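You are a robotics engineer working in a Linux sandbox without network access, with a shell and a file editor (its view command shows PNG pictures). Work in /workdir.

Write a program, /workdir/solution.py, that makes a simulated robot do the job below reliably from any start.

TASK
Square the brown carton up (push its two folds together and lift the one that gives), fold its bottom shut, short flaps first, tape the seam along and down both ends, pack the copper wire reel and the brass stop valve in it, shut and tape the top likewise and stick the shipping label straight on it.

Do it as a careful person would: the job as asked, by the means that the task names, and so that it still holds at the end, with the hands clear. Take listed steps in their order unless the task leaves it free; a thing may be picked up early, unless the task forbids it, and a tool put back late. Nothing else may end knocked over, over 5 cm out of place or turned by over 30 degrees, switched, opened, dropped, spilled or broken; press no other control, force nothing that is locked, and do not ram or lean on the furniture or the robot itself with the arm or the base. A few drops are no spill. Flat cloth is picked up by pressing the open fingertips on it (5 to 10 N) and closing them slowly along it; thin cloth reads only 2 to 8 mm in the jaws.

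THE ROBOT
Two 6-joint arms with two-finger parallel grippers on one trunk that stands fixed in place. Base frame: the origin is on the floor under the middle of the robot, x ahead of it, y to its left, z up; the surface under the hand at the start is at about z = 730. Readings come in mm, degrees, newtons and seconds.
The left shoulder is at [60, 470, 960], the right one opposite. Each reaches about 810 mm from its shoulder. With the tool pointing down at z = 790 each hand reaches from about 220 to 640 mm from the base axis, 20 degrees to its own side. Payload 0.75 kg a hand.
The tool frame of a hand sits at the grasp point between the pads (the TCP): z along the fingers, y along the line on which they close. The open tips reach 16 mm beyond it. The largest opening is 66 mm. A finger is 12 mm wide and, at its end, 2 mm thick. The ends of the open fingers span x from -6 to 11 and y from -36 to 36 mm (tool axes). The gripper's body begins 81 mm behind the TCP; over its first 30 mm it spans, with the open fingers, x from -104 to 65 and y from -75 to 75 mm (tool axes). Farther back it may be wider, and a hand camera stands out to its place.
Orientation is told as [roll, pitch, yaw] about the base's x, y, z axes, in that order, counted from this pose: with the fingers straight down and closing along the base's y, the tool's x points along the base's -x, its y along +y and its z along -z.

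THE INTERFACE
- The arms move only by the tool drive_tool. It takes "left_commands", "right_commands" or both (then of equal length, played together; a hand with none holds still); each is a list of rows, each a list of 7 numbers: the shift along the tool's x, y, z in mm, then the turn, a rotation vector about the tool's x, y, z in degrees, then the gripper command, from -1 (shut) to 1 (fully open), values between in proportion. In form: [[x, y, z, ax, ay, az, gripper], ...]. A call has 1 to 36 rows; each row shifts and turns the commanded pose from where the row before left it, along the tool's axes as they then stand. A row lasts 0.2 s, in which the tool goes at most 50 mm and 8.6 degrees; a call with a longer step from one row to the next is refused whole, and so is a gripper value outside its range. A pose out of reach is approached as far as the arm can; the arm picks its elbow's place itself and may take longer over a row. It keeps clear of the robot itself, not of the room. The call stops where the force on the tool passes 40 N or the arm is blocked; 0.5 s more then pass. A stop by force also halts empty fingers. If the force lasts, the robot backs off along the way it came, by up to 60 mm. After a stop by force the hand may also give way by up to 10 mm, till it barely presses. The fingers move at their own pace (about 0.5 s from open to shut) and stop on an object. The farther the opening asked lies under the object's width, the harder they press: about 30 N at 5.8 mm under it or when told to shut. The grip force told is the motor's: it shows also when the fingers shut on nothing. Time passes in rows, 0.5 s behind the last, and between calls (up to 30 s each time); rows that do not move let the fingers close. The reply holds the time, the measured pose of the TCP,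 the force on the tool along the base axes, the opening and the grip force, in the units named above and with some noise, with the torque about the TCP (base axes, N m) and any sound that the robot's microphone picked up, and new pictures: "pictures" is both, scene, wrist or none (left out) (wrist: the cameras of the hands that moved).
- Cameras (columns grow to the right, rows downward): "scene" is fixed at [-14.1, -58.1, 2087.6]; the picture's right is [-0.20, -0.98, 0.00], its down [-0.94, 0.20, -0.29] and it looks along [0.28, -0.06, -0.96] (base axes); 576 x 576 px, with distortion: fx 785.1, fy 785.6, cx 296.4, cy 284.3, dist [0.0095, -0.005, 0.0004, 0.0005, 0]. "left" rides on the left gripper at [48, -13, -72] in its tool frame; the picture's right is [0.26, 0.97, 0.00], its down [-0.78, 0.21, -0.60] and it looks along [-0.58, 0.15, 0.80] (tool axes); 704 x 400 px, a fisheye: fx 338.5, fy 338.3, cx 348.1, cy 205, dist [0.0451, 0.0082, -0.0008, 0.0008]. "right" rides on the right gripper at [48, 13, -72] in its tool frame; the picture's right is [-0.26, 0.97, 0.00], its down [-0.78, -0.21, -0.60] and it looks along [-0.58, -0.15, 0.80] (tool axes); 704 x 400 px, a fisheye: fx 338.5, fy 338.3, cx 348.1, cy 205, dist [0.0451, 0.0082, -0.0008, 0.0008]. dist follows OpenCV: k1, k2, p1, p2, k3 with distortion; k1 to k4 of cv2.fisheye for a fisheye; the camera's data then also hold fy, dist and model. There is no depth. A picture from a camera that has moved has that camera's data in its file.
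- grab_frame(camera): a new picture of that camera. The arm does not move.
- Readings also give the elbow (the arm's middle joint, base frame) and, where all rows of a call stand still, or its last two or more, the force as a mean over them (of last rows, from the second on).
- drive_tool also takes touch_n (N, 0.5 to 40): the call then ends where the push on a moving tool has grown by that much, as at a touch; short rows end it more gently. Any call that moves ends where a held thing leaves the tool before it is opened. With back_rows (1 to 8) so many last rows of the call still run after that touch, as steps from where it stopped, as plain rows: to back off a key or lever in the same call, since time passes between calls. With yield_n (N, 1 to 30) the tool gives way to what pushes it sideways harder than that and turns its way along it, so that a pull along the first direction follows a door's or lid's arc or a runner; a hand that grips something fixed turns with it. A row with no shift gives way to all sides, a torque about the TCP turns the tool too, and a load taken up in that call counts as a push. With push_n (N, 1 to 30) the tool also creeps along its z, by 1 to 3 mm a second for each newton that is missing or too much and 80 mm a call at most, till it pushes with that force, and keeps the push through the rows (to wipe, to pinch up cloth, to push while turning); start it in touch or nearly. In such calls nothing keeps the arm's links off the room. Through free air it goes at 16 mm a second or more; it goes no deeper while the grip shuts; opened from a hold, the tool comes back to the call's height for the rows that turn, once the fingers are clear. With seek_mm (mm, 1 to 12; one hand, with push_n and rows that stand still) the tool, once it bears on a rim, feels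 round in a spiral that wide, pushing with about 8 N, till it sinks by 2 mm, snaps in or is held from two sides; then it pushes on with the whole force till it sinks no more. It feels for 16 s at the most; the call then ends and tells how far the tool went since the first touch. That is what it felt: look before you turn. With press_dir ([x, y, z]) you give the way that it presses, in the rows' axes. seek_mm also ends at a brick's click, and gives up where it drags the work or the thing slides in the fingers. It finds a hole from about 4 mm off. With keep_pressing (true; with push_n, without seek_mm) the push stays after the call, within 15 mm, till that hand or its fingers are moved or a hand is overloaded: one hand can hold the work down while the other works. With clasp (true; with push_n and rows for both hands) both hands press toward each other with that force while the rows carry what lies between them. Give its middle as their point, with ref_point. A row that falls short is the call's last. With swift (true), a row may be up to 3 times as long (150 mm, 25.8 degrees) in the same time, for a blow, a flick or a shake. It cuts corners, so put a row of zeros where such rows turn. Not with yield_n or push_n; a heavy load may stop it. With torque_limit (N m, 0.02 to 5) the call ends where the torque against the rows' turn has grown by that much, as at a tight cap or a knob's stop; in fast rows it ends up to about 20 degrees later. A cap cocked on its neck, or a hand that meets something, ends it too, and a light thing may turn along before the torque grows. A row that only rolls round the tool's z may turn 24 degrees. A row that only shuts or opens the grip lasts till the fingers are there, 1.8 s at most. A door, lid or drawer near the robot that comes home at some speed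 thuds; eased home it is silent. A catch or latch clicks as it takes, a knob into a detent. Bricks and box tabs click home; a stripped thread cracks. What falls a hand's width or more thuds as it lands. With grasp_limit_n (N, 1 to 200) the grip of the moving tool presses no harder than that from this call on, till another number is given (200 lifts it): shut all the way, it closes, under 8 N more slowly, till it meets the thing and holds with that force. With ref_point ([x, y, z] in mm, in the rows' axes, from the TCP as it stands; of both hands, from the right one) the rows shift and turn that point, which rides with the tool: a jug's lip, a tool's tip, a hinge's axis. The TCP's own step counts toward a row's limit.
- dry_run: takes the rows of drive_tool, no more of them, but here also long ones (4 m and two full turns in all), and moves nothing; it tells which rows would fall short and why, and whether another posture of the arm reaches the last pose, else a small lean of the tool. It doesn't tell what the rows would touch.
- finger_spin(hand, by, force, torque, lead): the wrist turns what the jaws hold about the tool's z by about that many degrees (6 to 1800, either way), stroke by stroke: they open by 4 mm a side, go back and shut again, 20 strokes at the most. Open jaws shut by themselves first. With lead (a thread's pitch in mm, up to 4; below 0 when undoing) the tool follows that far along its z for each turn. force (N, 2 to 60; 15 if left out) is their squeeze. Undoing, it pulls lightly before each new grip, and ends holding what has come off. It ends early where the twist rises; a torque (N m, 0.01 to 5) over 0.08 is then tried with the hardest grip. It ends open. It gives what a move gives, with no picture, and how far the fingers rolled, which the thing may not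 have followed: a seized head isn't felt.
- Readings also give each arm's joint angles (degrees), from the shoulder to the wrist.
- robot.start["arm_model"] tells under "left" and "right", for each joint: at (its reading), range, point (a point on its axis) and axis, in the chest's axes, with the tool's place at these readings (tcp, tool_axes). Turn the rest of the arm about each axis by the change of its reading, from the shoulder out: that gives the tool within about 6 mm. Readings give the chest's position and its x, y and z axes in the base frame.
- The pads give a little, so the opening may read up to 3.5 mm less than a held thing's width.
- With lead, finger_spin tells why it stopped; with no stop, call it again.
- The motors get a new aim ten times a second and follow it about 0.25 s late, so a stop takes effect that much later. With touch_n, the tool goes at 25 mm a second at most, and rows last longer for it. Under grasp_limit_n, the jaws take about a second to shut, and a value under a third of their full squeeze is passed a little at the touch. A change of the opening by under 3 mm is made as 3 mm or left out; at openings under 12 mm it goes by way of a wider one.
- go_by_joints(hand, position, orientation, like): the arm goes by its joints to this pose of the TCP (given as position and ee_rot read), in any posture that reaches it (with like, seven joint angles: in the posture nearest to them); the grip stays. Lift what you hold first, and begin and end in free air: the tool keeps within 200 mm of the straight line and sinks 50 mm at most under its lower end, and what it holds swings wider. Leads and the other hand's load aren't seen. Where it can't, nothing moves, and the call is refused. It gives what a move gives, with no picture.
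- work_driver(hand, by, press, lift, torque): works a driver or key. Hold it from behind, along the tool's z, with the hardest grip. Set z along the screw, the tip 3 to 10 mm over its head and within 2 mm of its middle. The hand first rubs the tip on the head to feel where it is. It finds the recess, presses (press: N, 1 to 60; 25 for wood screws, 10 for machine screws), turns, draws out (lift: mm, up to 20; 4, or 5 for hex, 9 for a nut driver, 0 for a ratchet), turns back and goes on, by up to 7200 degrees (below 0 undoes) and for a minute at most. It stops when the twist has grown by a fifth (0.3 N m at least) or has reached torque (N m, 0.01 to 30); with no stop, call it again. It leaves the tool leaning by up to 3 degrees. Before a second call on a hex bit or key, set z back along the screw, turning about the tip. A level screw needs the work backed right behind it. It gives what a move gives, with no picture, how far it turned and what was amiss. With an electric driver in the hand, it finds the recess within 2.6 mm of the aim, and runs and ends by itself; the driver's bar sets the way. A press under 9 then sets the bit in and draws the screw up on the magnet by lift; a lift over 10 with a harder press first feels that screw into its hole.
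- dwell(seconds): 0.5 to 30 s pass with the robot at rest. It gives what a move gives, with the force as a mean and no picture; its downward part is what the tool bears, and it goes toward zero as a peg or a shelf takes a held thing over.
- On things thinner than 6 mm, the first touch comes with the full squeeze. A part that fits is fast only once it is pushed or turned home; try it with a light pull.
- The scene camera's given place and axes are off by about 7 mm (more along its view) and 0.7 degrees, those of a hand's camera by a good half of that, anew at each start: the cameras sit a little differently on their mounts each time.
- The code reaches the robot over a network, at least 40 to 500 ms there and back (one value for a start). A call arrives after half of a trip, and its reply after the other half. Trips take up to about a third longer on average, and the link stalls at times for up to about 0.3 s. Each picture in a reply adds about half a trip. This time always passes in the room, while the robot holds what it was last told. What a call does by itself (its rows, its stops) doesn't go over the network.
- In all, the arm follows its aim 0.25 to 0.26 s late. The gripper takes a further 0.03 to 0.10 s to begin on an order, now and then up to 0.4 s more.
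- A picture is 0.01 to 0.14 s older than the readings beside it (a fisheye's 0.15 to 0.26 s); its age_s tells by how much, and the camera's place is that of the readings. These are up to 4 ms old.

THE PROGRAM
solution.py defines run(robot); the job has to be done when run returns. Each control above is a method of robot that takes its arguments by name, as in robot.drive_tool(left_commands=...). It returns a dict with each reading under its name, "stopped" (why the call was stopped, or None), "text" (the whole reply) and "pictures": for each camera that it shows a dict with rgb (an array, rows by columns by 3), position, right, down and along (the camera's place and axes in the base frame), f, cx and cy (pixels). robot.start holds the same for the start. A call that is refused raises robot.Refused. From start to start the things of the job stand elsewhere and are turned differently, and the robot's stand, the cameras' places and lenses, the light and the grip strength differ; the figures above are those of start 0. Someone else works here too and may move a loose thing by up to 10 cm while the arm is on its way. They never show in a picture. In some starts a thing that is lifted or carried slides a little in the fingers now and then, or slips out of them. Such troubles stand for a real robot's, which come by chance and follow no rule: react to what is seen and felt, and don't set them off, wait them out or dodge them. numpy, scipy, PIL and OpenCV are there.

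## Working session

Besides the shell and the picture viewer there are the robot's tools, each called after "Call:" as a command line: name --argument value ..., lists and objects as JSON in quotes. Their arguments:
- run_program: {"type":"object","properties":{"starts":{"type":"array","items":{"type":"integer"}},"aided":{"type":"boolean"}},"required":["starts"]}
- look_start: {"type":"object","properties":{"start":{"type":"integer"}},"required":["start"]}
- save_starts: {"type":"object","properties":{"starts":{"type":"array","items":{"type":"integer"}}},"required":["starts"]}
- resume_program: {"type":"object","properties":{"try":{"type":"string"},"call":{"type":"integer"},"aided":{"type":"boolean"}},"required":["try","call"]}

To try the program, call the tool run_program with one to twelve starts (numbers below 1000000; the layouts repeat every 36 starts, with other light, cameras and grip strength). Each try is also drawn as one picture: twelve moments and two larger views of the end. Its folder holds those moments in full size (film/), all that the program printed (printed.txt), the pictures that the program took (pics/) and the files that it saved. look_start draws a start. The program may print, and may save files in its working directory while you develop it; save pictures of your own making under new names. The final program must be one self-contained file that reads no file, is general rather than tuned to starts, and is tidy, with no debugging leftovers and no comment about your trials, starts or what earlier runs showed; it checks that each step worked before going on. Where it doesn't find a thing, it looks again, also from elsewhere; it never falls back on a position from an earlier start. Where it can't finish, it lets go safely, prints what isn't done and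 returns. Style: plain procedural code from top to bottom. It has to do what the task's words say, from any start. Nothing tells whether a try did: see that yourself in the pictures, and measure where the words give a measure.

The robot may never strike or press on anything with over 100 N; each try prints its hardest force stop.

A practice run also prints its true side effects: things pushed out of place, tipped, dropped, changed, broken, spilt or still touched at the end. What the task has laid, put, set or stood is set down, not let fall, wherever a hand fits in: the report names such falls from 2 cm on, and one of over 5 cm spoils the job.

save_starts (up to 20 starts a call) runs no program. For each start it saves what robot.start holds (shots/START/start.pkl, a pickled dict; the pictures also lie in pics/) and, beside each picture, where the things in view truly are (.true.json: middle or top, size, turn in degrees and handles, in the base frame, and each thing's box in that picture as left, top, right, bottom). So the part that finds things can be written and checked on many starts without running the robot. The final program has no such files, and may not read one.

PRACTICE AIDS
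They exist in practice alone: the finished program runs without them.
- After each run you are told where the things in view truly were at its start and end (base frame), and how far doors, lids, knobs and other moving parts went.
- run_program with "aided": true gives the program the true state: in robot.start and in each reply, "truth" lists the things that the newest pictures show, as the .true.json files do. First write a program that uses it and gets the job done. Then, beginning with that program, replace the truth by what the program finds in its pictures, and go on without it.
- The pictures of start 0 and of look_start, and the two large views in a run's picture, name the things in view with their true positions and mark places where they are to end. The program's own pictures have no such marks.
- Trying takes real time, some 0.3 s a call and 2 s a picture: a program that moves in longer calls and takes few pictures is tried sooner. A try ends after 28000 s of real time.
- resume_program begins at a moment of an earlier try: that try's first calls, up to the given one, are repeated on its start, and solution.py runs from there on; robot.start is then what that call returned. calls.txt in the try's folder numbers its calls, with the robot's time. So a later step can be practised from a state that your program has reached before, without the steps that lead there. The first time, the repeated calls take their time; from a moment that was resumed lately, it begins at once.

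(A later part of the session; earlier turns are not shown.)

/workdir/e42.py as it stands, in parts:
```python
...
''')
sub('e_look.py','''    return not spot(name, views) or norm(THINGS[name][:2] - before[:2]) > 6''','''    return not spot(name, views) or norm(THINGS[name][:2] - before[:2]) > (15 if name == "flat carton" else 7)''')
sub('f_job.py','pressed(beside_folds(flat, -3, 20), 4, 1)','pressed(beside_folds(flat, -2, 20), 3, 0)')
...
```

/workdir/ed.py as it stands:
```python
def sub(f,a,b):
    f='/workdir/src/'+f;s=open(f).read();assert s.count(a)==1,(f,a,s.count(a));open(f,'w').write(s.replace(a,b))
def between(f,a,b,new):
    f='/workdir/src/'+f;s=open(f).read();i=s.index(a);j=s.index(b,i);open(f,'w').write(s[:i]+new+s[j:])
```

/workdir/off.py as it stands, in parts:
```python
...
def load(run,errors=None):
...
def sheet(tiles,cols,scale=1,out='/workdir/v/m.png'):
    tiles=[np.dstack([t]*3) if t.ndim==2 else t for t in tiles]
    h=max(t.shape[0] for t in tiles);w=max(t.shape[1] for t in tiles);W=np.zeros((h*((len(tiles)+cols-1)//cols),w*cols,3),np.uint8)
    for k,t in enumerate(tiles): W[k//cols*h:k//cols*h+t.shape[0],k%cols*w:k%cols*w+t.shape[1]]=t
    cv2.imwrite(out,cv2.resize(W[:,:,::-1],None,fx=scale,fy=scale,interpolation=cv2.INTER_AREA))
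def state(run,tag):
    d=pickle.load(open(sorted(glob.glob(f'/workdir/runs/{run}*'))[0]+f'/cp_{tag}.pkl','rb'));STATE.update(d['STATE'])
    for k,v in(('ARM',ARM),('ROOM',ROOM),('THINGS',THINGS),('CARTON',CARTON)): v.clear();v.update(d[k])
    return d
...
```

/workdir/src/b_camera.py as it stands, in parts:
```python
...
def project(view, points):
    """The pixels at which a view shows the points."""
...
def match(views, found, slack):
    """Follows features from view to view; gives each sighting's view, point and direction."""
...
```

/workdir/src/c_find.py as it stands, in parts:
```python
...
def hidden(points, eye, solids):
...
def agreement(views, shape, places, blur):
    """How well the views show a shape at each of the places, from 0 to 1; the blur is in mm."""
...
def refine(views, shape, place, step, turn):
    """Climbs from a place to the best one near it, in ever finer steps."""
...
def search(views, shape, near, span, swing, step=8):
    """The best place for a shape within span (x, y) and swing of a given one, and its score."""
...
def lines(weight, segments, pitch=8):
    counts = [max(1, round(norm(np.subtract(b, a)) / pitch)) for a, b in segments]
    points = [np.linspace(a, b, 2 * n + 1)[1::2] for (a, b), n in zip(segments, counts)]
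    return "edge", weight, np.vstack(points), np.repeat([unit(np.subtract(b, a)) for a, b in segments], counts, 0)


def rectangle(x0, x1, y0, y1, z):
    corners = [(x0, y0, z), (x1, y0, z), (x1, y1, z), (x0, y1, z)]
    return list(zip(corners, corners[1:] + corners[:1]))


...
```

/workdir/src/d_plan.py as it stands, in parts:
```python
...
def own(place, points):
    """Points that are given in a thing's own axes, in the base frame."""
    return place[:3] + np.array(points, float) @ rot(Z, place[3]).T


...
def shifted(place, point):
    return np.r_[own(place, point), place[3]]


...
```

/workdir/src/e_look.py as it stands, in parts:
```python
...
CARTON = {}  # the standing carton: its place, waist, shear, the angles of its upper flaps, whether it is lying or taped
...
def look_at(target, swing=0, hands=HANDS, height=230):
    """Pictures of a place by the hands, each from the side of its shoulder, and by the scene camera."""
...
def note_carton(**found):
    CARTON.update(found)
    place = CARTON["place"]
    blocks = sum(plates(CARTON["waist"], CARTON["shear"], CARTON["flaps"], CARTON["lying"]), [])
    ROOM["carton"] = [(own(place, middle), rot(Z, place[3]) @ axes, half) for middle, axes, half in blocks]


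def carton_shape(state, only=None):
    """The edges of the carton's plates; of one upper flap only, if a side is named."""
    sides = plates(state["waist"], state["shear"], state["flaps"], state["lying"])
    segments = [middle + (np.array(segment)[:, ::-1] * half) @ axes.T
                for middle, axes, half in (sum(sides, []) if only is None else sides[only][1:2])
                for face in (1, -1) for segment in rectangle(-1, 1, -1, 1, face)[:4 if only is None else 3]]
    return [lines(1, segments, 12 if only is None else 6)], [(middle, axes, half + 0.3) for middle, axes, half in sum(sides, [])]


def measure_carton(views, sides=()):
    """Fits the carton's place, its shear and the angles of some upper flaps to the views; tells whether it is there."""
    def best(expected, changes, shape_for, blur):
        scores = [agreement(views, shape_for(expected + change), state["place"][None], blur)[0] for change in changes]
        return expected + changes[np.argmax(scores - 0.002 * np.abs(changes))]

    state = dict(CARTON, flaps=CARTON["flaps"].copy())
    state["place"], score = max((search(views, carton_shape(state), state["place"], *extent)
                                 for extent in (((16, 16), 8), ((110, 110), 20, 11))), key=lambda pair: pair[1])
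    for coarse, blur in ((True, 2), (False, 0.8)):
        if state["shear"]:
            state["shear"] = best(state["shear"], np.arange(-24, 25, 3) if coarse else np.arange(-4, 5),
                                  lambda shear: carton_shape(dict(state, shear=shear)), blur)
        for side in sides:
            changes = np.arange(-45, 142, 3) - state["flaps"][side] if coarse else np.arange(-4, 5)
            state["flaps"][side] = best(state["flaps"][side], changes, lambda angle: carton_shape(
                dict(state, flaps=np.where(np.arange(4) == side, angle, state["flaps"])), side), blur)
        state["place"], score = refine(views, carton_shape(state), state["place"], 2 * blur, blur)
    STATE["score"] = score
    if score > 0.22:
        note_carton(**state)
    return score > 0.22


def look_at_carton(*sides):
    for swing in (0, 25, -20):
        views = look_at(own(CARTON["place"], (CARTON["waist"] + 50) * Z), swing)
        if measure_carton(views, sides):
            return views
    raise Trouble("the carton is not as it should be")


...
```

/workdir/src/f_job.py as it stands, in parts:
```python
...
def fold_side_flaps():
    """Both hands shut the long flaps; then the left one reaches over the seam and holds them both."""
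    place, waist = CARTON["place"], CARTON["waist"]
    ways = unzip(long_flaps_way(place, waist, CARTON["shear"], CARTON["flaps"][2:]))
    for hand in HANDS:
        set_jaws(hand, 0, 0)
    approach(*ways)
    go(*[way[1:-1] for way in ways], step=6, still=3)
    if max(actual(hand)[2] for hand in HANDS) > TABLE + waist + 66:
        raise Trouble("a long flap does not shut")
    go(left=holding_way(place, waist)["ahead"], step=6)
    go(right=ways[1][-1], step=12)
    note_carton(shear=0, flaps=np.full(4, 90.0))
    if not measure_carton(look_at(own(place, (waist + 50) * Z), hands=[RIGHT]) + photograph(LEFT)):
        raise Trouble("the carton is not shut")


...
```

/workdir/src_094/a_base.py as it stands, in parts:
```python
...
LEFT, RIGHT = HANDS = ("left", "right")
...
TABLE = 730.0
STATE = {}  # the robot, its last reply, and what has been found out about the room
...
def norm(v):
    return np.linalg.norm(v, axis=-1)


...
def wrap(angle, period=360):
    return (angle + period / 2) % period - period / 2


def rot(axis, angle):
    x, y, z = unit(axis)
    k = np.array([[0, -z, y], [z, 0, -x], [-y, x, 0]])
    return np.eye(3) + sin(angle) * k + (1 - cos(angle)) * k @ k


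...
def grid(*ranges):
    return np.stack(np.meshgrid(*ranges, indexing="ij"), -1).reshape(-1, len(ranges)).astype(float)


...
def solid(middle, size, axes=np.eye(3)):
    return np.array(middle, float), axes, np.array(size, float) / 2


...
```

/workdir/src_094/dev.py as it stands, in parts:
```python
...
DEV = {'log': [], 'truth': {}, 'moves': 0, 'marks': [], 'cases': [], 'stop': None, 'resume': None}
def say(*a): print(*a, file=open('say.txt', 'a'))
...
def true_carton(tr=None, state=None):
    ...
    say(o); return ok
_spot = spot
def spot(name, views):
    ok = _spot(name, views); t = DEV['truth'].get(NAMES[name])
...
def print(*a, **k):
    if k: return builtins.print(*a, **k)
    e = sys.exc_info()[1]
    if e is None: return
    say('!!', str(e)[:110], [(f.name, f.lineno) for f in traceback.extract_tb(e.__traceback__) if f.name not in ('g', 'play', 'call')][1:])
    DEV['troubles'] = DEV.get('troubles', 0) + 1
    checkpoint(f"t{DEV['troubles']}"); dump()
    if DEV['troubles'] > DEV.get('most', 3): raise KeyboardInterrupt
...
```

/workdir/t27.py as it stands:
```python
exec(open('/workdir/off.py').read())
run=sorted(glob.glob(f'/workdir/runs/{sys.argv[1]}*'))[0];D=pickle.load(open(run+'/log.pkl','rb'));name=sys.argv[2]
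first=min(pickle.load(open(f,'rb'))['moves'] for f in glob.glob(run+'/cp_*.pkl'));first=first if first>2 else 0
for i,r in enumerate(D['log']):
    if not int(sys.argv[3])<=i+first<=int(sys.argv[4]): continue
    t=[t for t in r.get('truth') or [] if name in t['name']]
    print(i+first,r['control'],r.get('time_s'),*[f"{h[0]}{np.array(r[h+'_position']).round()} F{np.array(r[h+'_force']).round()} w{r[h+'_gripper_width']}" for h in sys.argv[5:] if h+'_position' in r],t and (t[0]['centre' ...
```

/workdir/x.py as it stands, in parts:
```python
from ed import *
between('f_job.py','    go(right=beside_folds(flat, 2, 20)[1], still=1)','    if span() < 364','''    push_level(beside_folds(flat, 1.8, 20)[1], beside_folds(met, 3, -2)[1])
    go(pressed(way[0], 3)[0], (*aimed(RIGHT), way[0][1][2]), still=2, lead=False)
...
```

```bash
cd /workdir && export OMP_NUM_THREADS=1 OPENBLAS_NUM_THREADS=1 && cat > t51.py <<'E'
exec(open('/workdir/off.py').read())
tiles=[]
for run in sys.argv[1:]:
    d=state(run,'1');err=pickle.load(open(f'runs/{run}/log.pkl','rb'))['log'][-1]['errors'];V,_=load(run,err);L=pickle.load(open(f'runs/{run}/log.pkl','rb'))['log']
    for k,v in enumerate(V[:-2]):
        c=L[v['index']]['carton']
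        if [u['camera'] for u in V[k:k+3]]==['right','scene','left'] and V[k+2]['index']==v['index']+2 and c and (c['flaps']==90).all() and L[v['index']]['arm'][LEFT]['jaws']==0 and not L[v['index']]['arm'][RIGHT]['held']:
            tr=V[k+2]['truth'];f,b=np.array(tr['brown carton']['centre']),np.array(tr['back wall']['centre']);T=np.r_[(f+b)[:2]/2,TABLE,wrap(tr['brown carton']['yaw'],180)]
            vs=V[k:k+3];sh=carton_shape(c);a=search(vs,sh,c['place'],(16,16),8);b=search(vs,sh,c['place'],(110,110),20,11)
            print(run,v['index'],'prior',(c['place']-T)[[0,1,3]],'near',(a[0]-T)[[0,1,3]],round(a[1],2),'wide',(b[0]-T)[[0,1,3]],round(b[1],2))
            if norm((max(a,b,key=lambda p:p[1])[0]-T)[:2])>12:
                for u in vs:
                    im=u['rgb'].copy()
                    for P,col in((T,(0,255,0)),(b[0],(255,0,255))):
                        pts=sh[0][0][2];eye=(u['pose'][0]-P[:3])@rot(Z,P[3]);pts=pts[~hidden(pts,eye,sh[1])]
                        for p in project(u,own(P,pts)): 
                            if np.isfinite(p).all(): cv2.circle(im,(int(p[0]),int(p[1])),1,col,-1)
                    im[u['free']==0]//=2
                    tiles.append(im if u['camera']!='scene' else cv2.resize(im[180:380,150:502],(704,400)))
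if tiles: sheet(tiles,3,0.7)
E
python3 t51.py 101_start7 101_start11 101_start18
```

```text
101_start7 127 prior [-0.3 10.1  0.8] near [0.7 3.1 1.6] 0.41 wide [0.3 2.9 1.4] 0.41
101_start7 187 prior [-0.7 10.4  0.7] near [-20.2   2.9   0.2] 0.23 wide [-19.9   3.2  -0.2] 0.19
101_start7 368 prior [-0.8  7.1 -1. ] near [6.2 3.1 1.2] 0.38 wide [1.2 2.7 0.1] 0.37
101_start11 146 prior [ 4.8 10.6 -1.2] near [ 4.3  3.1 -0.1] 0.28 wide [4.5 3.4 0.1] 0.28
101_start11 297 prior [ 3.6  9.8 -1.2] near [ 6.1  3.8 -0.4] 0.36 wide [ 6.4  4.  -0.3] 0.37
101_start11 354 prior [ 5.4  9.5 -1.2] near [16.9 17.  10.2] 0.23 wide [ 8.5 -0.5  2.1] 0.21
101_start11 424 prior [ 5.9 10.  -2.1] near [7.4 4.  0.1] 0.38 wide [7.2 4.2 0.2] 0.34
101_start18 151 prior [ 2.5  0.  -2. ] near [-13.5  -5.   -0.9] 0.33 wide [ 2.2 -4.5 -0.5] 0.32
101_start18 305 prior [ 1.2 -0.9 -1.9] near [ 2.2 -4.9 -0.9] 0.42 wide [ 3.9 -4.4 -0.3] 0.39
101_start18 367 prior [ 0.3  0.1 -1.8] near [ 3.3 -2.9 -0.8] 0.37 wide [ 3.7 -4.  -0.2] 0.31
```

```bash
cd /workdir && sed -n '/== 3/,/== 4/p' runs/101_start7/say.txt | grep -v "spot gun" | cut -c1-170; sed -n '/== 8/,/== 9/p' runs/101_start11/say.txt | grep -v "spot" | cut -c1-170;  sed -n '/== 8/,/== 9/p' runs/101_start18/say.txt | grep -v "spot" | cut -c1-170; grep -h tape_shown runs/101_start{2,8,10,13,15,16,17}/say.txt | cut -c1-150
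```

```text
== 3 call 121 t307.0
   seen True [415.3, -118.6] yaw 0.4 sh 0 fl [90. 90. 90. 90.] sc 0.41 err [0.3, 2.9, 1.4] true sh 1 [100.  96.  91.  91.] z126
   take_gun #139 w 0.0 21.7
   press_on_wall #150 T-0.81 w24.4 rip
   press_on_wall #159 T0.87 w23.2 rip, rip, rip, riprip, rip, rip, ripriprip
   #162 t423.1  snap
   lay_strip #164 w 0.0 24.5
   put_gun_back #169 w 0.0 42.7
   seen True [413.8, -113.6] yaw 1.7 sh 0 fl [90. 90. 90. 90.] sc 0.35 err [-0.7, 3.4, 0.7] true sh 1 [93. 94. 90. 90.] z126
   tape_shown #181 [79. 80. 75. 72. 72. 70. 66. 63. 58. 59. 55. 53. 53. 56. 63. 67. 71. 46. 47. 47. 77. 71.  0.]
   seen True [414.3, -97.6] yaw 1.2 sh 0 fl [90. 90. 90. 90.] sc 0.28 err [-0.2, 26.4, 0.2] true sh 1 [94. 94. 90. 90.] z126
   take_gun #201 w 0.0 21.7
   press_on_wall #211 T-0.79 w23.7 snap
   #216 t570.5  snap
   press_on_wall #222 T0.94 w24.2 ripsnap
   lay_strip #229 w 0.0 24.4
   put_gun_back #234 w 0.0 42.7
   seen True [414.0, -115.1] yaw 1.7 sh 0 fl [90. 90. 90. 90.] sc 0.34 err [-0.5, 3.4, 0.7] true sh 1 [92. 94. 90. 90.] z126
   tape_shown #246 [63. 73. 73. 70. 66. 66. 66. 64. 63. 61. 58. 54. 55. 56. 60. 66. 72. 46. 48. 48. 77. 71. 71.]
== 4 call 246 t653.3
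== 8 call 291 t751.0
   seen True [401.9, -148.5] yaw 5.7 sh 0 fl [90. 90. 90. 90.] sc 0.37 err [6.4, 4.0, -0.3] true sh -0 [ 99. 100.  91.  91.] z52
   take_gun #309 w 0.0 21.7
   press_on_wall #317 T-0.81 w22.1 snaprip
   press_on_wall #326 T0.87 w22.3 rip, rip, riprip, rip, rip, riprip
   #329 t854.4  snap
   lay_strip #331 w 0.0 23.2
   put_gun_back #336 w 0.0 42.7
   seen True [401.4, -150.5] yaw 6.8 sh 0 fl [90. 90. 90. 90.] sc 0.33 err [5.9, 4.0, 0.8] true sh 0 [92. 91. 90. 90.] z52
   tape_shown #348 [70. 66. 65. 64. 64. 66. 64. 59. 52. 46. 39. 37. 40. 39. 41. 42. 47. 73. 67.  6. 73. 71. 37.]
   seen True [399.9, -132.0] yaw 8.2 sh 0 fl [90. 90. 90. 90.] sc 0.26 err [3.9, 28.0, 0.2] true sh -1 [92. 91. 90. 90.] z52
   take_gun #366 w 0.0 21.7
   press_on_wall #374 T-0.77 w22.1 snap
!! the tape does not pay out [('tape_seam', 1781), ('lay_strip', 1760)]
== t1 call 377 t969.2
   #380 t978.0  snap
   put_gun_back #384 w 0.0 42.7
   seen True [401.4, -156.5] yaw 7.9 sh 0 fl [90. 90. 90. 90.] sc 0.28 err [6.4, 4.0, -0.1] true sh -1 [92. 91. 90. 90.] z52
   seen True [402.9, -162.1] yaw 10.3 sh 0 fl [90. 90. 90. 90.] sc 0.33 err [7.4, 4.4, 0.3] true sh -1 [92. 92. 90. 90.] z52
   take_gun #436 w 0.0 21.7
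   press_on_wall #445 T-0.84 w22.7 ripsnaprip
   press_on_wall #454 T0.89 w22.3 rip, rip, rip, rip, riprip, rip, rip, riprip
   #457 t1140.1  snap
   lay_strip #459 w 0.0 23.4
   put_gun_back #464 w 0.0 42.7
   seen True [402.9, -164.2] yaw 10.9 sh 0 fl [90. 90. 90. 90.] sc 0.31 err [6.4, 4.3, -0.1] true sh -1 [91. 91. 90. 90.] z52
   tape_shown #476 [71. 67. 61. 64. 65. 66. 64. 57. 51. 44. 39. 39. 41. 44. 48. 52. 56. 72. 65. 66. 84. 81. 79.]
== 9 call 476 t1188.6
== 8 call 299 t902.9
   seen True [404.1, -145.0] yaw 6.3 sh 0 fl [90. 90. 90. 90.] sc 0.40 err [4.6, -4.5, -0.7] true sh -1 [ 96. 100.  90.  91.] z52
   take_gun #320 w 0.0 21.6
   press_on_wall #329 T-0.78 w22.4 snaprip
   #332 t1003.8  snap, rip
   press_on_wall #338 T0.88 w22.7 snap, ripriprip, rip, rip, riprip
   #341 t1035.8  snap
   lay_strip #343 w 0.0 22.7
   put_gun_back #349 w 0.0 42.6
   seen True [401.3, -146.4] yaw 6.2 sh 0 fl [90. 90. 90. 90.] sc 0.34 err [1.3, -3.9, -0.8] true sh -0 [92. 91. 90. 90.] z52
   tape_shown #361 [73. 75. 73. 75. 71. 70. 73. 72. 70. 67. 65. 64. 63. 62.  4. -0.  0. 73. 61. 10. 71. 74. 76.]
   seen True [404.3, -149.0] yaw 7.2 sh 0 fl [90. 90. 90. 90.] sc 0.32 err [3.3, -2.5, -0.8] true sh -1 [92. 92. 90. 90.] z52
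   take_gun #382 w 0.0 21.6
   press_on_wall #392 T-0.84 w23.5 snaprip
   press_on_wall #402 T0.91 w23.5 rip, rip, rip, ripriprip, rip, rip, ripriprip
   #405 t1221.8  snap
   lay_strip #407 w 0.0 23.0
   put_gun_back #413 w 0.0 42.6
   seen True [405.3, -151.4] yaw 8.5 sh 0 fl [90. 90. 90. 90.] sc 0.29 err [3.8, -3.4, -0.5] true sh -1 [91. 91. 90. 90.] z52
   tape_shown #425 [75. 74. 72. 69. 70. 70. 73. 71. 69. 67. 64. 64. 64. 62. 64. 62. 58. 69. 65. 65. 73. 76. 76.]
== 9 call 425 t1279.7
   tape_shown #189 [67. 67. 82. 81. 76. 73. 67. 62. 58. 57. 54. 55. 54. 48. 42. 48. 56. 43. 43. 47. 75. 70. 71.]
   tape_shown #390 [66. 68. 78. 70. 68. 65. 61. 60. 60. 56. 56. 53. 54. 49. 47. 45. 48. 62. 58. 63. 70. 72. 72.]
   tape_shown #188 [80. 78. 79. 76. 74. 72. 69. 67. 62. 58. 57. 64. 68. 72. 76. 78. 80. 64. 61. 56. 76. 72. 71.]
   tape_shown #432 [80. 76. 76. 72. 72. 68. 64. 61. 58. 55. 53. 53. 50. 51. 58. 65. 71. 74. 67. 65. 70. 67. 64.]
   tape_shown #181 [80. 75. 72. 72. 68. 66. 64. 60. 59. 56. 54. 51. 51. 50. 48. 43. 45. 63. 65. 59. 75. 71. 65.]
   tape_shown #167 [74. 77. 74. 73. 69. 65. 63. 56. 52. 45. 41. 40. 42. 48. 39. 43. 47. 60. 57. 57. 74. 69. 67.]
   tape_shown #340 [72. 69. 66. 63. 61. 59. 52. 49. 46. 43. 39. 38. 40. 36. 34. 43. 43. 64. 63. 66. 71. 73. 70.]
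   tape_shown #180 [81. 80. 74. 74. 71. 68. 64. 60. 55. 56. 66. 71. 72. 76. 79. 78. 80. 61. 54. 52. 79. 72. 75.]
   tape_shown #340 [74. 73. 72. 66. 64. 62. 57. 54. 49. 46. 37. 33. 34. 34. 41. 50. 61. 70. 67. 67. 75. 73. 66.]
   tape_shown #217 [68. 64. 70. 67. 61. 53. 47. 42. 37. 32. 30. 27. 29. 27. 25. 26. 36. 82. 80. 80. 70. 63. 60.]
   tape_shown #448 [79. 67. 66. 59. 57. 45. 41. 36. 33. 31. 31. 31. 27. 23. 19. 22. 29. 80. 72. 75. 95. 90. 93.]
   tape_shown #178 [77. 79. 79. 76. 73. 70. 65. 58. 53. 44. 37. 36. 38. 47. 55. 62. 70. 71. 68. 67. 77. 73. 69.]
   tape_shown #340 [78. 77. 73. 69. 65. 64. 63. 57. 50. 41. 38. 39. 38. 38. 39. 43. 57. 75. 72. 68. 73. 72. 69.]
```

```bash
cd /workdir && export OMP_NUM_THREADS=1 OPENBLAS_NUM_THREADS=1 && python3 - <<'E'
from ed import *
sub('e_look.py','''    return [lines(1, segments, 12 if only is None else 6)], [(middle, axes, half + 0.3) for middle, axes, half in sum(sides, [])]
''','''    solids = [(middle, axes, half + 0.3) for middle, axes, half in sum(sides, [])]
    if state["taped"] and not state["lying"]:
        solids.append(solid((state["waist"] + 50) * Z, (240, 50, 12)))
    return [lines(1, segments, 12 if only is None else 6)], solids
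''')
s=open('t51.py').read()
s=s.replace("print(run,v['index'],","print(run,v['index'],c['taped'],'true sc',round(refine(vs,sh,T+[err_[0],err_[1],0,0],2,1)[1],2),").replace("    for k,v in enumerate(V[:-2]):","    err_={'101_start7':(0,3),'101_start11':(6,4)}.get(run,(3,-4))\n    for k,v in enumerate(V[:-2]):")
open('t51.py','w').write(s)
E
python3 t51.py 101_start7 101_start11 101_start18
```

```text
101_start7 127 False true sc 0.41 prior [-0.3 10.1  0.8] near [0.7 3.1 1.6] 0.41 wide [0.3 2.9 1.4] 0.41
101_start7 187 True true sc 0.2 prior [-0.7 10.4  0.7] near [-0.2  2.9  0.7] 0.21 wide [-19.6   3.2  -0. ] 0.21
101_start7 368 False true sc 0.38 prior [-0.8  7.1 -1. ] near [6.2 3.1 1.2] 0.38 wide [1.2 2.7 0.1] 0.37
101_start11 146 False true sc 0.28 prior [ 4.8 10.6 -1.2] near [ 4.3  3.1 -0.1] 0.28 wide [4.5 3.4 0.1] 0.28
101_start11 297 False true sc 0.37 prior [ 3.6  9.8 -1.2] near [ 6.1  3.8 -0.4] 0.36 wide [ 6.4  4.  -0.3] 0.37
101_start11 354 True true sc 0.19 prior [ 5.4  9.5 -1.2] near [7.4 3.5 0.7] 0.19 wide [18.1  5.4  0.8] 0.18
101_start11 424 True true sc 0.34 prior [ 5.9 10.  -2.1] near [ 6.9  4.  -0.2] 0.34 wide [7.2 4.2 0.2] 0.33
101_start18 151 False true sc 0.32 prior [ 2.5  0.  -2. ] near [-13.5  -5.   -0.9] 0.33 wide [ 2.2 -4.5 -0.5] 0.32
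101_start18 305 False true sc 0.39 prior [ 1.2 -0.9 -1.9] near [ 2.2 -4.9 -0.9] 0.42 wide [ 3.9 -4.4 -0.3] 0.39
101_start18 367 True true sc 0.28 prior [ 0.3  0.1 -1.8] near [ 5.3 -3.9  0.3] 0.28 wide [ 3.7 -4.  -0.2] 0.28
```

```bash
cd /workdir && export OMP_NUM_THREADS=1 OPENBLAS_NUM_THREADS=1 && python3 - <<'E'
from ed import *
between('e_look.py','''    return [lines(1, segments, 12 if only is None else 6)], solids
''','''


def measure_carton''','') if 0 else 0
sub('e_look.py','''    if state["taped"] and not state["lying"]:
        solids.append(solid((state["waist"] + 50) * Z, (240, 50, 12)))
''','''    if state["taped"] and not state["lying"] and only is None:
        segments += rectangle(-114, 114, -24, 24, state["waist"] + 53.5)[::2]
        solids.append(solid((state["waist"] + 50) * Z, (240, 20, 12)))
''')
E
python3 t51.py 101_start7 101_start11 101_start18 | grep True; sed -n '/^def holding_way/,/^def long_flaps_way/p' src/d_plan.py
```

```text
101_start7 187 True true sc 0.23 prior [-0.7 10.4  0.7] near [-20.2  18.4   0.5] 0.25 wide [-19.2   1.5   0.9] 0.24
101_start11 354 True true sc 0.26 prior [ 5.4  9.5 -1.2] near [7.4 3.5 0.7] 0.25 wide [8.1 4.  0.5] 0.23
101_start11 424 True true sc 0.41 prior [ 5.9 10.  -2.1] near [ 6.9  4.  -0.2] 0.4 wide [7.2 4.2 0.2] 0.39
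101_start18 367 True true sc 0.36 prior [ 0.3  0.1 -1.8] near [ 3.3 -4.4 -0.5] 0.36 wide [ 4.1 -4.  -0.4] 0.33
def holding_way(place, waist):
    """The stages of the left hand, which holds the flaps shut ahead of the roller and the carton still behind it."""
    stages = dict(ahead=[(-60, 12, 11, 5), (-60, -11, 11, 5), (-60, -11, 5, 9)],
                  yielding=[(-60, -11, 13, 0), (-60, 60, 30, 0), (-20, 90, 30, 0)],
                  behind=[(30, 60, 30, 0), (30, 0, 20, 0), (30, 0, 5, 3), (30, 0, 5, 13)], leaving=[(30, 0, 15, 0), (30, 130, 85, 0)])
    return {name: [(*stick(own(place, [x, y, waist + 52.5 + z]), place[3] - 90, 30), -press * Z) for x, y, z, press in stage]
            for name, stage in stages.items()}


def clasp(pivot, yaw, turned, squeeze=0, off=0):
    """Both hands on the side walls: the left one is a pivot, the open right one turns the top toward the robot."""
    across, pair = heading(yaw + 90), []
    for s, angle, slope in ((1, 180, 15), (-1, 90 + turned, turned / 6)):
        down = rot(across, -angle) @ Z
        axes = frame(sin(slope) * down - s * cos(slope) * across, down)
        bearing = [2.5 - 5.5 * min(slope / 5, 1), 0, 16]
        pair.append((pivot + s * (79 + off) * across - axes @ bearing, axes, -s * squeeze * across))
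    return pair


def carrying_way(start, end, turn):
    """Takes the carton at one pivot, turns it by 0 or 90 degrees and sets it down; start and end are the pivot's places."""
    def at(pivot, height, *state):
        return clasp(pivot[:3] + height * Z, pivot[3], *state)

    first = 90 - turn
    carrying = ([at(end, TABLE + 205 - end[2], turned, 9) for turned in range(0, 91, 15)] if turn else
                [at(pivot, 20, 90, 9) for pivot in np.linspace(start, end, 4)])
    return ([at(start, 25, first, 0, 40), at(start, 0, first, 0, 8)],
            [at(start, height, first, 9) for height in (0, 0, 20)], carrying + [at(end, 15, 90, 9)],
            [at(end, -2, 90, 9), at(end, -2, 90), at(end, 0, 90, 0, 10), at(end, 20, 90, 0, 40)])


def shifted(place, point):
    return np.r_[own(place, point), place[3]]


def shifting_way(place, work, waist):
    return carrying_way(shifted(place, (waist + 40) * Z), shifted(work, (waist + 40) * Z), 0)


def tipping_way(place, work):
    """From bottom up to lying on the near end, a little short of the work place."""
    return carrying_way(shifted(place, (UPSIDE_DOWN + 18) * Z), shifted(work, [-30, 0, 114]), 90)


def righting_way(place, work):
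    """From lying on the near end to upright at the work place."""
    return carrying_way(shifted(place, [41, 0, 164]), shifted(work, [-50, 0, UPRIGHT + 41]), 90)


def grasp_way(foot, turn, lean, heights=(85, 20, 0)):
    """The hand comes down on the top rim of the reel or the valve, which stands at foot."""
    axes = rot(Z, turn) @ rot(Y, lean) @ DOWN
    return [(foot[:3] + (30.5 + height) * Z - axes @ TIP, axes) for height in heights]


def pinch(tip, toward):
    """The left hand on the end of the label, which runs toward an azimuth; the hand itself stands askew to it."""
    axes = stick(tip, toward, 22, 90)[1]
    axes = axes @ rot(Y, -18)
    return tip - axes @ TIP, axes


def peeling_way(label):
    """The left hand comes to the overhanging end of the label, and draws the label off the feeder."""
    return [pinch(own(label, [0, y - 57, z + 75]), label[3] + 90)
            for y, z in ((-35, 110), (-25, 55), (-15, 8), (-5, 2), (15, -4), (0, 0), (-25, 6), (-60, 20), (-100, 45), (-100, 120))]


def label_way(place, aside=0, askew=0):
    """The left hand lowers the label, far end first, and in the last three rows draws back from under it.
    The label may sit aside and askew in the jaws."""
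    return [pinch(own(place, [x, LABEL_Y - aside, UPRIGHT + 52.5 + z]), place[3] - askew)
            for x, z in ((-22, 110), (-22, 66), (-22, 56), (-29, 42), (-36, 26), (-40, 12), (-41, 6), (-41, 13), (-64, 15), (-68, 70))]


def dabbing_way(place):
    """The right hand presses the label on spot by spot; on the third spot it waits for the left one to let go."""
    spots = [(x, 0) for x in (46, 19, -8, -21, -34, -48, 5, 32, 57)] + [(x, y) for y in (28, -28) for x in range(-48, 58, 21)]
    rows = [(46, 0, 70, 0)] + [(x, y, z, press) for x, y in spots for z, press in ((12, 0), (0, 5), (0, 5), (12, 0))]
    return [(*stick(own(place, [x, LABEL_Y + y, UPRIGHT + 55.5 + z]), place[3] + 90, 55), -press * Z) for x, y, z, press in rows]


# ---------------------------------------------------------------- choosing places

AMPLE = 25


def follow(hand, way):
    """Joint angles along a way, in the posture that stays farthest from the limits, and how far that is in mm."""
    first, runs = inverse(hand, way[0]), []
    for q in () if first is None else (first, flipped(first)):
        run = [q]
        for pose in way[1:]:
            run.append(inverse(hand, pose, run[-1]))
            if run[-1] is None:
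                return None, -1
        steady = 100 - np.abs(np.diff(run, axis=0, prepend=[q])).max()
        runs.append((run, 4 * min(np.min(run - LOWEST), np.min(HIGHEST - run), np.abs(run)[:, 4].min(), steady, 15)))
    return max(runs, key=lambda pair: pair[1], default=(None, -1))


def margins(hand, way, width, solids, carried=()):
    """How much room an arm has along a way: to the limits of its joints, of its reach, and to the solids."""
    yield 604 - max(norm(pose[0] - 200 * pose[1][:, 2] - SHOULDER[hand][0]) for pose in way)
    run, slack = follow(hand, way)
    yield slack
    for q in run or ():
        yield gap(*outline(hand, q, width, list(carried)), solids)


def pair_margins(pairs, widths, solids):
    for hand, way, width in zip(HANDS, unzip(pairs), widths):
        yield from margins(hand, way, width, solids)


def roomiest(options, room_for, ample):
    """The first option that leaves ample room, or else the one that leaves the most; and how much that is."""
    most, chosen = 0, None
    for option in options:
        least = ample
        for margin in room_for(option):
            least = min(least, margin)
            if least <= most:
                break
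        if least > most:
            most, chosen = least, option
        if most >= ample:
            break
    return chosen, most


def choose(options, room_for, purpose, ample=AMPLE):
    chosen, _ = roomiest(options, room_for, ample)
    if chosen is None:
        raise Trouble(f"there is no room {purpose}")
    return chosen


def entry(hand, way):
    """The joint angles from which a hand can follow a way."""
    run, slack = follow(hand, way)
    if slack <= 0:
        raise Trouble(f"a place is out of the {hand} hand's reach")
    return run[0]


def approach(left=None, right=None):
    """Brings the hands to where their ways begin."""
    travel(*[way and entry(hand, way) for hand, way in zip(HANDS, (left, right))])


def by_nearness(places, near, weights=(1, 1, 0, 4)):
    return places[np.argsort(norm((places - near) * weights), kind="stable")]


def carried_gun(grip):
    return [part @ grip[1].T + grip[0] for part in body_points("gun")]


def best_lifting_way(gun, grip):
    def room_for(way):
        yield from margins(RIGHT, way, 20, obstacles("table", "gun", "unknown"))
        yield from (margin + 15 for margin in margins(RIGHT, way[2:], 20, obstacles("table", "gun"), carried_gun(grip)))

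    shifts = by_nearness(grid(np.arange(-100, 30, 25), np.arange(0, 250, 30), [0], np.arange(0, -41, -10)), np.zeros(4))
    return choose([gun_lifting_way(gun, grip, shift) for shift in shifts], room_for, "to lift the gun")


def end_flap_margins(place, waist, solids):
    for side in (0, 1):
        yield max(min(margins(RIGHT, short_flap_way(*side_of(place, waist, side), turn), 66, solids)) for turn in (1, -1))


def work_margins(place, waist):
    """The room for all that is done to the carton at a place, with that side up."""
    solids = obstacles("table", "beam", "flat carton", "carton")
    yield from (place[0] - FIRM_X - 90, gap(own(place, shell(-114, 114, -79, 79, 0, 100)), 0, solids) + 5)
    yield from margins(LEFT, whole(holding_way(place, waist)), 0, solids)
    strip = whole(strip_way(place, waist, GUN_GRIP))
    yield from margins(RIGHT, strip, 20, obstacles("table", "beam", "flat carton", "carton", "gun"), carried_gun(GUN_GRIP))
    yield 600 * (1.055 - max(strain(RIGHT, q, GUN_LOAD) for q in follow(RIGHT, strip)[0] or [ASIDE]))
    yield from pair_margins(long_flaps_way(place, waist, 0, (0, 0)), (0, 0), solids)
    if waist == UPSIDE_DOWN:
        yield from pair_margins(sum(tipping_way(place, place), []), (0, 50), solids)
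    else:
        yield from margins(LEFT, label_way(place), 10, solids)
        yield from (margin + 6 for margin in margins(LEFT, label_way(place), 10, ROOM["beam"]))


def work_place(waist):
    places = grid(np.arange(FIRM_X + 115, 470, 15), np.arange(-200, -30, 15), [TABLE], [-5, 0, 5, 10])
    return choose(by_nearness(places, [415, -110, TABLE, 0]), lambda place: work_margins(place, waist), "for the carton")


def standing_place(work):
    """Where the carton is first stood up and has its end flaps folded."""
    solids = obstacles("table", "flat carton", "carton")

    def room_for(place):
        yield gap(own(place, shell(-150, 150, -85, 85, 0, 100)), 0, solids) + 5
        yield from pair_margins(sum(standing_way(place), []), (40, 40), solids)
        place = place + [0, 0, 0, 6]
        yield from end_flap_margins(place, UPSIDE_DOWN, solids)
        yield from pair_margins(sum(shifting_way(place, work, UPSIDE_DOWN), []), (0, 50), solids)

    places = grid(np.arange(FIRM_X + 95, 450, 15), np.arange(-230, -30, 15), [TABLE], [15, 20, 25, 30])
    return choose(by_nearness(places, [400, -120, TABLE, 25]), room_for, "to stand the carton up", 18)


def packing_place(start):
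    """Where the carton is to stand once it is turned over."""
    solids = obstacles("table", "beam", "carton")

    def room_for(place):
        yield gap(own(place, shell(-145, 114, -79, 79, 0, 100)), 0, solids) + 5
        yield from pair_margins(spread_way(place), (0, 0), solids)
        for way in righting_way(shifted(place, -6 * X), place), tipping_way(start, place):
            yield from (margin + 8 for margin in pair_margins(sum(way, []), (0, 50), solids))
        yield from end_flap_margins(place, UPRIGHT, solids)
        yield from work_margins(place, UPRIGHT)

    places = grid(np.arange(FIRM_X + 115, 450, 15), np.arange(-160, -60, 10), [TABLE], [0, 5])
    return choose(by_nearness(places, [FIRM_X + 115, -142, TABLE, 5]), room_for, "to pack the carton", 16)


def best_grasp(hand, foot, leans, solids):
    """The turn and the lean with which a hand best comes down on a thing at foot, and the room that it has."""
    def room_for(option):
        way = grasp_way(foot, *option)
        q = inverse(hand, way[-1])
        yield -1 if q is None else 500 * (0.985 - strain(hand, q, GOODS_LOAD))
        yield from margins(hand, way, 66, solids)

    bearing = azimuth(foot[:3] - SHOULDER[hand][0])
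    options = [(bearing + s * turn, lean) for lean in leans for turn in range(0, 170, 24) for s in (1, -1)[:1 + (turn > 0)]]
    return roomiest(options, room_for, 15)


def lifting_shift(name, hand, way):
    """How far aside a thing is to be lifted, so that it clears what overhangs it."""
    points, solids = own(THINGS[name], np.vstack(body_points(name))), obstacles("table", name)

    def room_for(shift):
        yield from (30 + gap(points + shift + height * Z, 0, solids) for height in (20, 50, 80))
        yield from (38 + margin for margin in margins(hand, [moved(pose, shift) for pose in way[:2]], GOODS[name], solids))

    return choose([0 * X, *20 * heading(np.arange(0, 360, 45))], room_for, f"to lift the {name}", 39)


def packing_way(name, inside, lean):
    """Into the carton, diagonally across from what is inside. The hand keeps its lean, so that the thing stays upright."""
    place = CARTON["place"]
    goals = [shifted(place, [*corner * PACKED[name], 6]) for corner in grid([1, -1], [1, -1])]
    for foot in inside.values():
        goals = [max(goals, key=lambda goal: norm(goal[:2] - foot[:2]))]
    ways = [grasp_way(goal, place[3] + turn, lean, (205, 60, 25, 0)) for goal in goals for turn in range(0, 360, 15)]
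    return choose(ways, lambda way: (margin + 6 for margin in margins(RIGHT, way, min(GOODS[name] + 16, 66), obstacles("table"))),
                  f"to pack the {name}", 13)


def relay_place(name, lean):
    """Where the left hand, with this lean, can set a thing down for the right one to take it; None if nowhere."""
    solids = obstacles("table", name)

    def room_for(foot):
        yield gap(foot[:3] + 20 * Z, 38, solids)
        yield best_grasp(RIGHT, foot, LEANS[RIGHT], solids)[1]
        yield best_grasp(LEFT, foot, [lean], solids)[1]

    feet = grid(np.arange(FIRM_X + 30, 430, 15), np.arange(NEAREST_Y + 5 - 24 * ("carton" in ROOM), 145, 12), [TABLE], [0])
    return roomiest(by_nearness(feet, feet[0] + [0, 14, 0, 0]), room_for, 13)[0]


def squaring_margins(flat, stand, solids):
    yield from own(flat, [[-120, -OFF_MIDDLE, 0], [270, -OFF_MIDDLE, 0]])[:, 0] - FIRM_X
    yield from pair_margins([beside_folds(flat, 60, 20), beside_folds(flat, 0, 20)] + opening_way(flat, stand), (40, 40), solids)


def squaring_place(flat, stand):
    """The nearest place to square the flat carton up, to which it can be slid without meeting anything."""
    solids, points = obstacles("table", "flat carton"), shell(-112, 262, -127, 127, 7, 7)
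    now = min(gap(own(flat, points), 0, solids), 10)

    def room_for(goal):
        yield AMPLE * (own(goal, points)[:, 1].max() <= max(own(flat, points)[:, 1].max(), THINGS["label"][1]))
        for place in np.linspace(goal, flat, 5)[:-1]:
            yield 15 + gap(own(place, points), 0, solids) - now
        yield from squaring_margins(goal, stand, solids)

    places = grid(np.arange(310, 470, 10), np.arange(-220, 30, 10), [TABLE], np.arange(-115, -60, 5))
    return choose(by_nearness(places, flat, (1, 1, 0, 3)), room_for, "to square the carton", 15)


def sliding_ways(flat, goal):
    """Where the flat carton is slid next, and the hands' ways. If both cannot get at it, the right one brings it nearer."""
    def best_way(hand, goal, points):
        return roomiest([drag_way(hand, flat, goal, point) for point in points],
                        lambda way: margins(hand, way, 0, obstacles("table", "flat carton")), 8)

    left, left_room = best_way(LEFT, goal, [(x, y) for y in (0, -35, -90, -110) for x in (-50, -90)])
    right, right_room = best_way(RIGHT, goal, [(x, y) for y in (0, -35, 35) for x in (220, 180, 150)])
    shift = np.r_[own(goal, 75 * X) - own(flat, 75 * X), 0]
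    if min(left_room, right_room) > 5 * (norm(shift) > 20):
        return goal, {LEFT: left, RIGHT: right}
    partway = flat + shift * np.clip(50 / (norm(shift) + 1), 0.5, 1)
    right = best_way(RIGHT, partway, [(75, 0), (120, 0)])[0]
    if right is None:
        raise Trouble("there is no room to slide the carton")
    return partway, {RIGHT: right}
```

```bash
cd /workdir && export OMP_NUM_THREADS=1 OPENBLAS_NUM_THREADS=1 && python3 - <<'E'
from ed import *
sub('e_look.py','''def look_at_carton(*sides):''','''def measure_held_carton(views):
    """The hand that holds the flaps shut has drawn the carton a little across the seam: finds by how much."""
    places = np.array([shifted(CARTON["place"], y * Y) + [0, 0, 0, turn]
                       for y, turn in grid(np.arange(-16, 9), np.arange(-4, 4.1, 0.5))])
    scores = agreement(views, carton_shape(CARTON), places, 1.5)
    note_carton(place=places[scores.argmax()])
    STATE["score"] = scores.max()
    return scores.max() > 0.15


def look_at_carton(*sides):''')
sub('f_job.py','if not measure_carton(look_at(own(place, (waist + 50) * Z), hands=[RIGHT])','if not measure_held_carton(look_at(own(place, (waist + 50) * Z), hands=[RIGHT])')
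sub('dev.py','''_spot = spot
''','''_held = measure_held_carton
def measure_held_carton(views):
    before = CARTON['place']; ok = _held(views); t = true_carton() if DEV['truth'] else CARTON
    say(f"   seen held {ok} {(CARTON['place'] - before)[[0, 1, 3]].round(1).tolist()} sc {STATE['score']:.2f} err {(CARTON['place'] - t['place'])[[0, 1, 3]].round(1).tolist()}"); return ok
_spot = spot
''')
s=open('t51.py').read().split("            vs=V[k:k+3]")[0]+'''            CARTON.update(c);ok=measure_held_carton(V[k:k+3]);print(run[4:],v['index'],c['taped'],'prior',(c['place']-T)[[0,1,3]],'now',(CARTON['place']-T)[[0,1,3]],round(STATE['score'],2))
'''
open('t52.py','w').write(s)
E
python3 t52.py 101_start{7,11,18,2,8,13,15,16,17}
```

```text
start7 127 False prior [-0.3 10.1  0.8] now [-0.4  3.1  1.3] 0.54
start7 187 True prior [-0.7 10.4  0.7] now [-0.4  2.4  0.7] 0.35
start7 368 False prior [-0.8  7.1 -1. ] now [-0.5  2.1  0.5] 0.5
start11 146 False prior [ 4.8 10.6 -1.2] now [4.8 3.6 0.3] 0.43
start11 297 False prior [ 3.6  9.8 -1.2] now [4.1 3.9 0.3] 0.53
start11 354 True prior [ 5.4  9.5 -1.2] now [6.1 3.5 0.3] 0.34
start11 424 True prior [ 5.9 10.  -2.1] now [ 6.7  4.1 -0.1] 0.49
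start18 151 False prior [ 2.5  0.  -2. ] now [ 2.5 -4.   0. ] 0.48
start18 305 False prior [ 1.2 -0.9 -1.9] now [ 1.5 -4.9 -0.9] 0.56
start18 367 True prior [ 0.3  0.1 -1.8] now [ 0.7 -3.9 -0.8] 0.43
start2 137 False prior [-2.5  5.1 -0.8] now [-2.5 -0.9  0.7] 0.51
start2 338 False prior [-3.2  3.5 -1.8] now [-2.8 -1.5 -0.3] 0.48
start8 133 False prior [-2.5  5.8 -1.2] now [-2.5 -1.2 -0.2] 0.52
start8 373 False prior [-3.5  2.5 -1. ] now [-3.5 -1.5  0. ] 0.48
start13 113 False prior [ 0.5  6.  -0.5] now [ 0.6 -1.   0. ] 0.53
start13 286 False prior [ 0.4  3.9 -2. ] now [ 0.7 -1.1  0. ] 0.54
start15 129 False prior [ 1.9 10.3 -0.7] now [1.9 2.3 0.8] 0.52
start15 286 False prior [ 1.1  7.1 -1.5] now [ 1.5  2.1 -0. ] 0.48
start16 156 False prior [ 0.5  4.6 -0.7] now [ 0.5 -1.4  0.3] 0.52
start16 389 False prior [ 1.9  2.1 -0.9] now [ 2.3 -1.9  0.6] 0.51
start17 126 False prior [-0.4  2.3 -0.5] now [-0.5 -2.7  1. ] 0.56
start17 283 False prior [-0.6  0.8 -0.7] now [-0.2 -3.2  0.3] 0.54
```

```bash
cd /workdir && sed -i 's/return scores.max() > 0.15/return scores.max() > 0.22/' src/e_look.py && python3 - <<'E'
import glob,re,collections
R=collections.defaultdict(list)
for f in glob.glob('runs/09*/say.txt')+glob.glob('runs/10*/say.txt')+glob.glob('runs/08[5-9]*/say.txt'):
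    for l in open(f):
        m=re.match(r'   spot (.+?) (\[.*?\] err \[(.*?)\]|False) +sc ([\d.]+)',l)
        if m:
            e=m[3] and max(abs(float(x)) for x in m[3].split(',')[:2]);R[m[1],'none' if e is None else 'ok' if e<12 else 'bad'].append(float(m[4]))
for k in sorted(R): v=sorted(R[k]);print(k,len(v),v[:14] if k[1]=='ok' else v[-14:])
E
```

```text
('flat carton', 'none') 10 [0.13, 0.13, 0.13, 0.15, 0.15, 0.17, 0.17, 0.19, 0.31, 0.32]
('flat carton', 'ok') 443 [0.31, 0.32, 0.32, 0.32, 0.32, 0.33, 0.33, 0.33, 0.33, 0.33, 0.33, 0.33, 0.33, 0.33]
('gun', 'none') 4 [0.44, 0.48, 0.5, 0.5]
('gun', 'ok') 205 [0.51, 0.51, 0.51, 0.51, 0.51, 0.51, 0.52, 0.52, 0.53, 0.54, 0.55, 0.56, 0.63, 0.64]
('label', 'none') 4 [0.34, 0.37, 0.37, 0.38]
('label', 'ok') 133 [0.57, 0.69, 0.71, 0.71, 0.72, 0.72, 0.72, 0.72, 0.73, 0.73, 0.73, 0.73, 0.73, 0.73]
('reel', 'bad') 1 [0.54]
('reel', 'none') 6 [0.26, 0.26, 0.26, 0.27, 0.28, 0.28]
('reel', 'ok') 179 [0.58, 0.58, 0.6, 0.6, 0.6, 0.6, 0.61, 0.61, 0.61, 0.61, 0.61, 0.62, 0.63, 0.63]
('valve', 'bad') 5 [0.55, 0.57, 0.59, 0.59, 0.67]
('valve', 'none') 12 [0.3, 0.31, 0.31, 0.32, 0.33, 0.34, 0.35, 0.35, 0.36, 0.37, 0.39, 0.39]
('valve', 'ok') 199 [0.52, 0.52, 0.52, 0.54, 0.55, 0.56, 0.61, 0.61, 0.61, 0.62, 0.63, 0.64, 0.64, 0.65]
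```

```bash
cd /workdir && export OMP_NUM_THREADS=1 OPENBLAS_NUM_THREADS=1 && cat > t53.py <<'E'
exec(open('/workdir/off.py').read())
tiles=[]
for run,idx in (('101_start8',(223,228)),('101_start2',(223,223)),('101_start10',(293,301))):
    L=pickle.load(open(f'runs/{run}/log.pkl','rb'))['log'];state(run,'6');V,_=load(run,L[-1]['errors'])
    V=[v for v in V if idx[0]<=v['index']<=idx[1]][:3];print(run,[(v['index'],v['camera']) for v in V]);tiles+=[v['rgb'] for v in V]
print([t for r in L[290:300] for t in r.get('truth') or [] if 'valve' in t['name']][-1])
sheet(tiles[:6],3,0.7)
E
python3 t53.py; python3 t27.py 101_start10 valve 248 258 right | cut -c1-150; grep -n "^GOODS\|^LEANS\|^BODIES\|^PACKED" -A3 src/d_plan.py | head -40
```

```text
101_start8 [(223, 'right'), (226, 'right'), (228, 'right')]
101_start2 [(223, 'left')]
101_start10 [(295, 'right'), (297, 'right'), (299, 'right')]
{'name': 'brass stop valve', 'centre': [258.0, 83.0, 747.0], 'size': [72.0, 32.0, 41.0], 'yaw': -121.0, 'tilt': 60, 'foot_top_z': [723.0, 771.0]}
248 grab_frame None ([309.0, 69.0, 750.0], -136.0, 0)  
249 drive_tool 700.0 r[306.  62. 856.] F[-0.  1.  2.] w65.8 ([309.0, 69.0, 750.0], -136.0, 0)  
250 drive_tool 702.2 r[307.  61. 792.] F[-0. -1.  2.] w65.8 ([309.0, 69.0, 750.0], -136.0, 0)  
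251 grab_frame None ([309.0, 69.0, 750.0], -136.0, 0)  
252 drive_tool 704.5 r[307.  61. 772.] F[0. 1. 3.] w65.8 ([309.0, 69.0, 750.0], -136.0, 0)  
253 drive_tool 706.3 r[307.  61. 772.] F[-1. -4.  5.] w30.8 ([309.0, 70.0, 751.0], -136.0, 1)  
254 drive_tool 708.9 r[307.  64. 842.] F[1. 3. 1.] w0.0 ([258.0, 83.0, 747.0], -121.0, 60)  stopped in row 7 (right hand): the held thing left the too
255 go_by_joints 709.9 r[307.  64. 842.] F[1. 4. 1.] w0.0 ([258.0, 83.0, 747.0], -121.0, 60)  
256 go_by_joints 710.9 r[307.  64. 843.] F[-1. -2. -2.] w0.0 ([258.0, 83.0, 747.0], -121.0, 60)  
257 drive_tool 713.8 r[307.  65. 844.] F[-0. -3. -1.] w0.0 ([258.0, 83.0, 747.0], -121.0, 60)  
258 drive_tool 716.7 r[301.  62. 906.] F[ 0.  1. -4.] w0.0 ([258.0, 83.0, 747.0], -121.0, 60)  
8:GOODS = {"reel": 53, "valve": 31}  # what is to be packed, and the width of its top rim
9:PACKED = {"reel": (22, 38), "valve": (12, 27)}  # how far from the carton's middle they go: out of the end flaps' swing
10:GOODS_LOAD = 2, 30 * Z  # their weight, and where it hangs on the tool
11:BODIES = {"flat carton": [((75, 0, 7), (374, 254, 14))], "reel": [((0, 0, 19), (50, 50, 38))],
12-          "valve": [((0, 0, 14), (72, 28, 28)), ((0, 0, 35), (30, 30, 12))],
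13-          "gun": [((-89, -17, 29), (130, 22, 34)), ((36, 8, 29), (100, 100, 58)), ((118, -38, 28), (72, 52, 56))],
14-          "label": [((0, 26, 37), (120, 118, 75)), ((0, 0, 73), (76, 114, 6))]}
--
57:LEANS = {LEFT: (0, -10, -20, 10, 20, -30), RIGHT: (-20, -10, 0, -30)}  # for the reel and the valve
58-TAIL = {UPSIDE_DOWN: 48, UPRIGHT: 44}  # how far down the end walls the tape goes; the top's must not meet the bottom's
59-
60-
```

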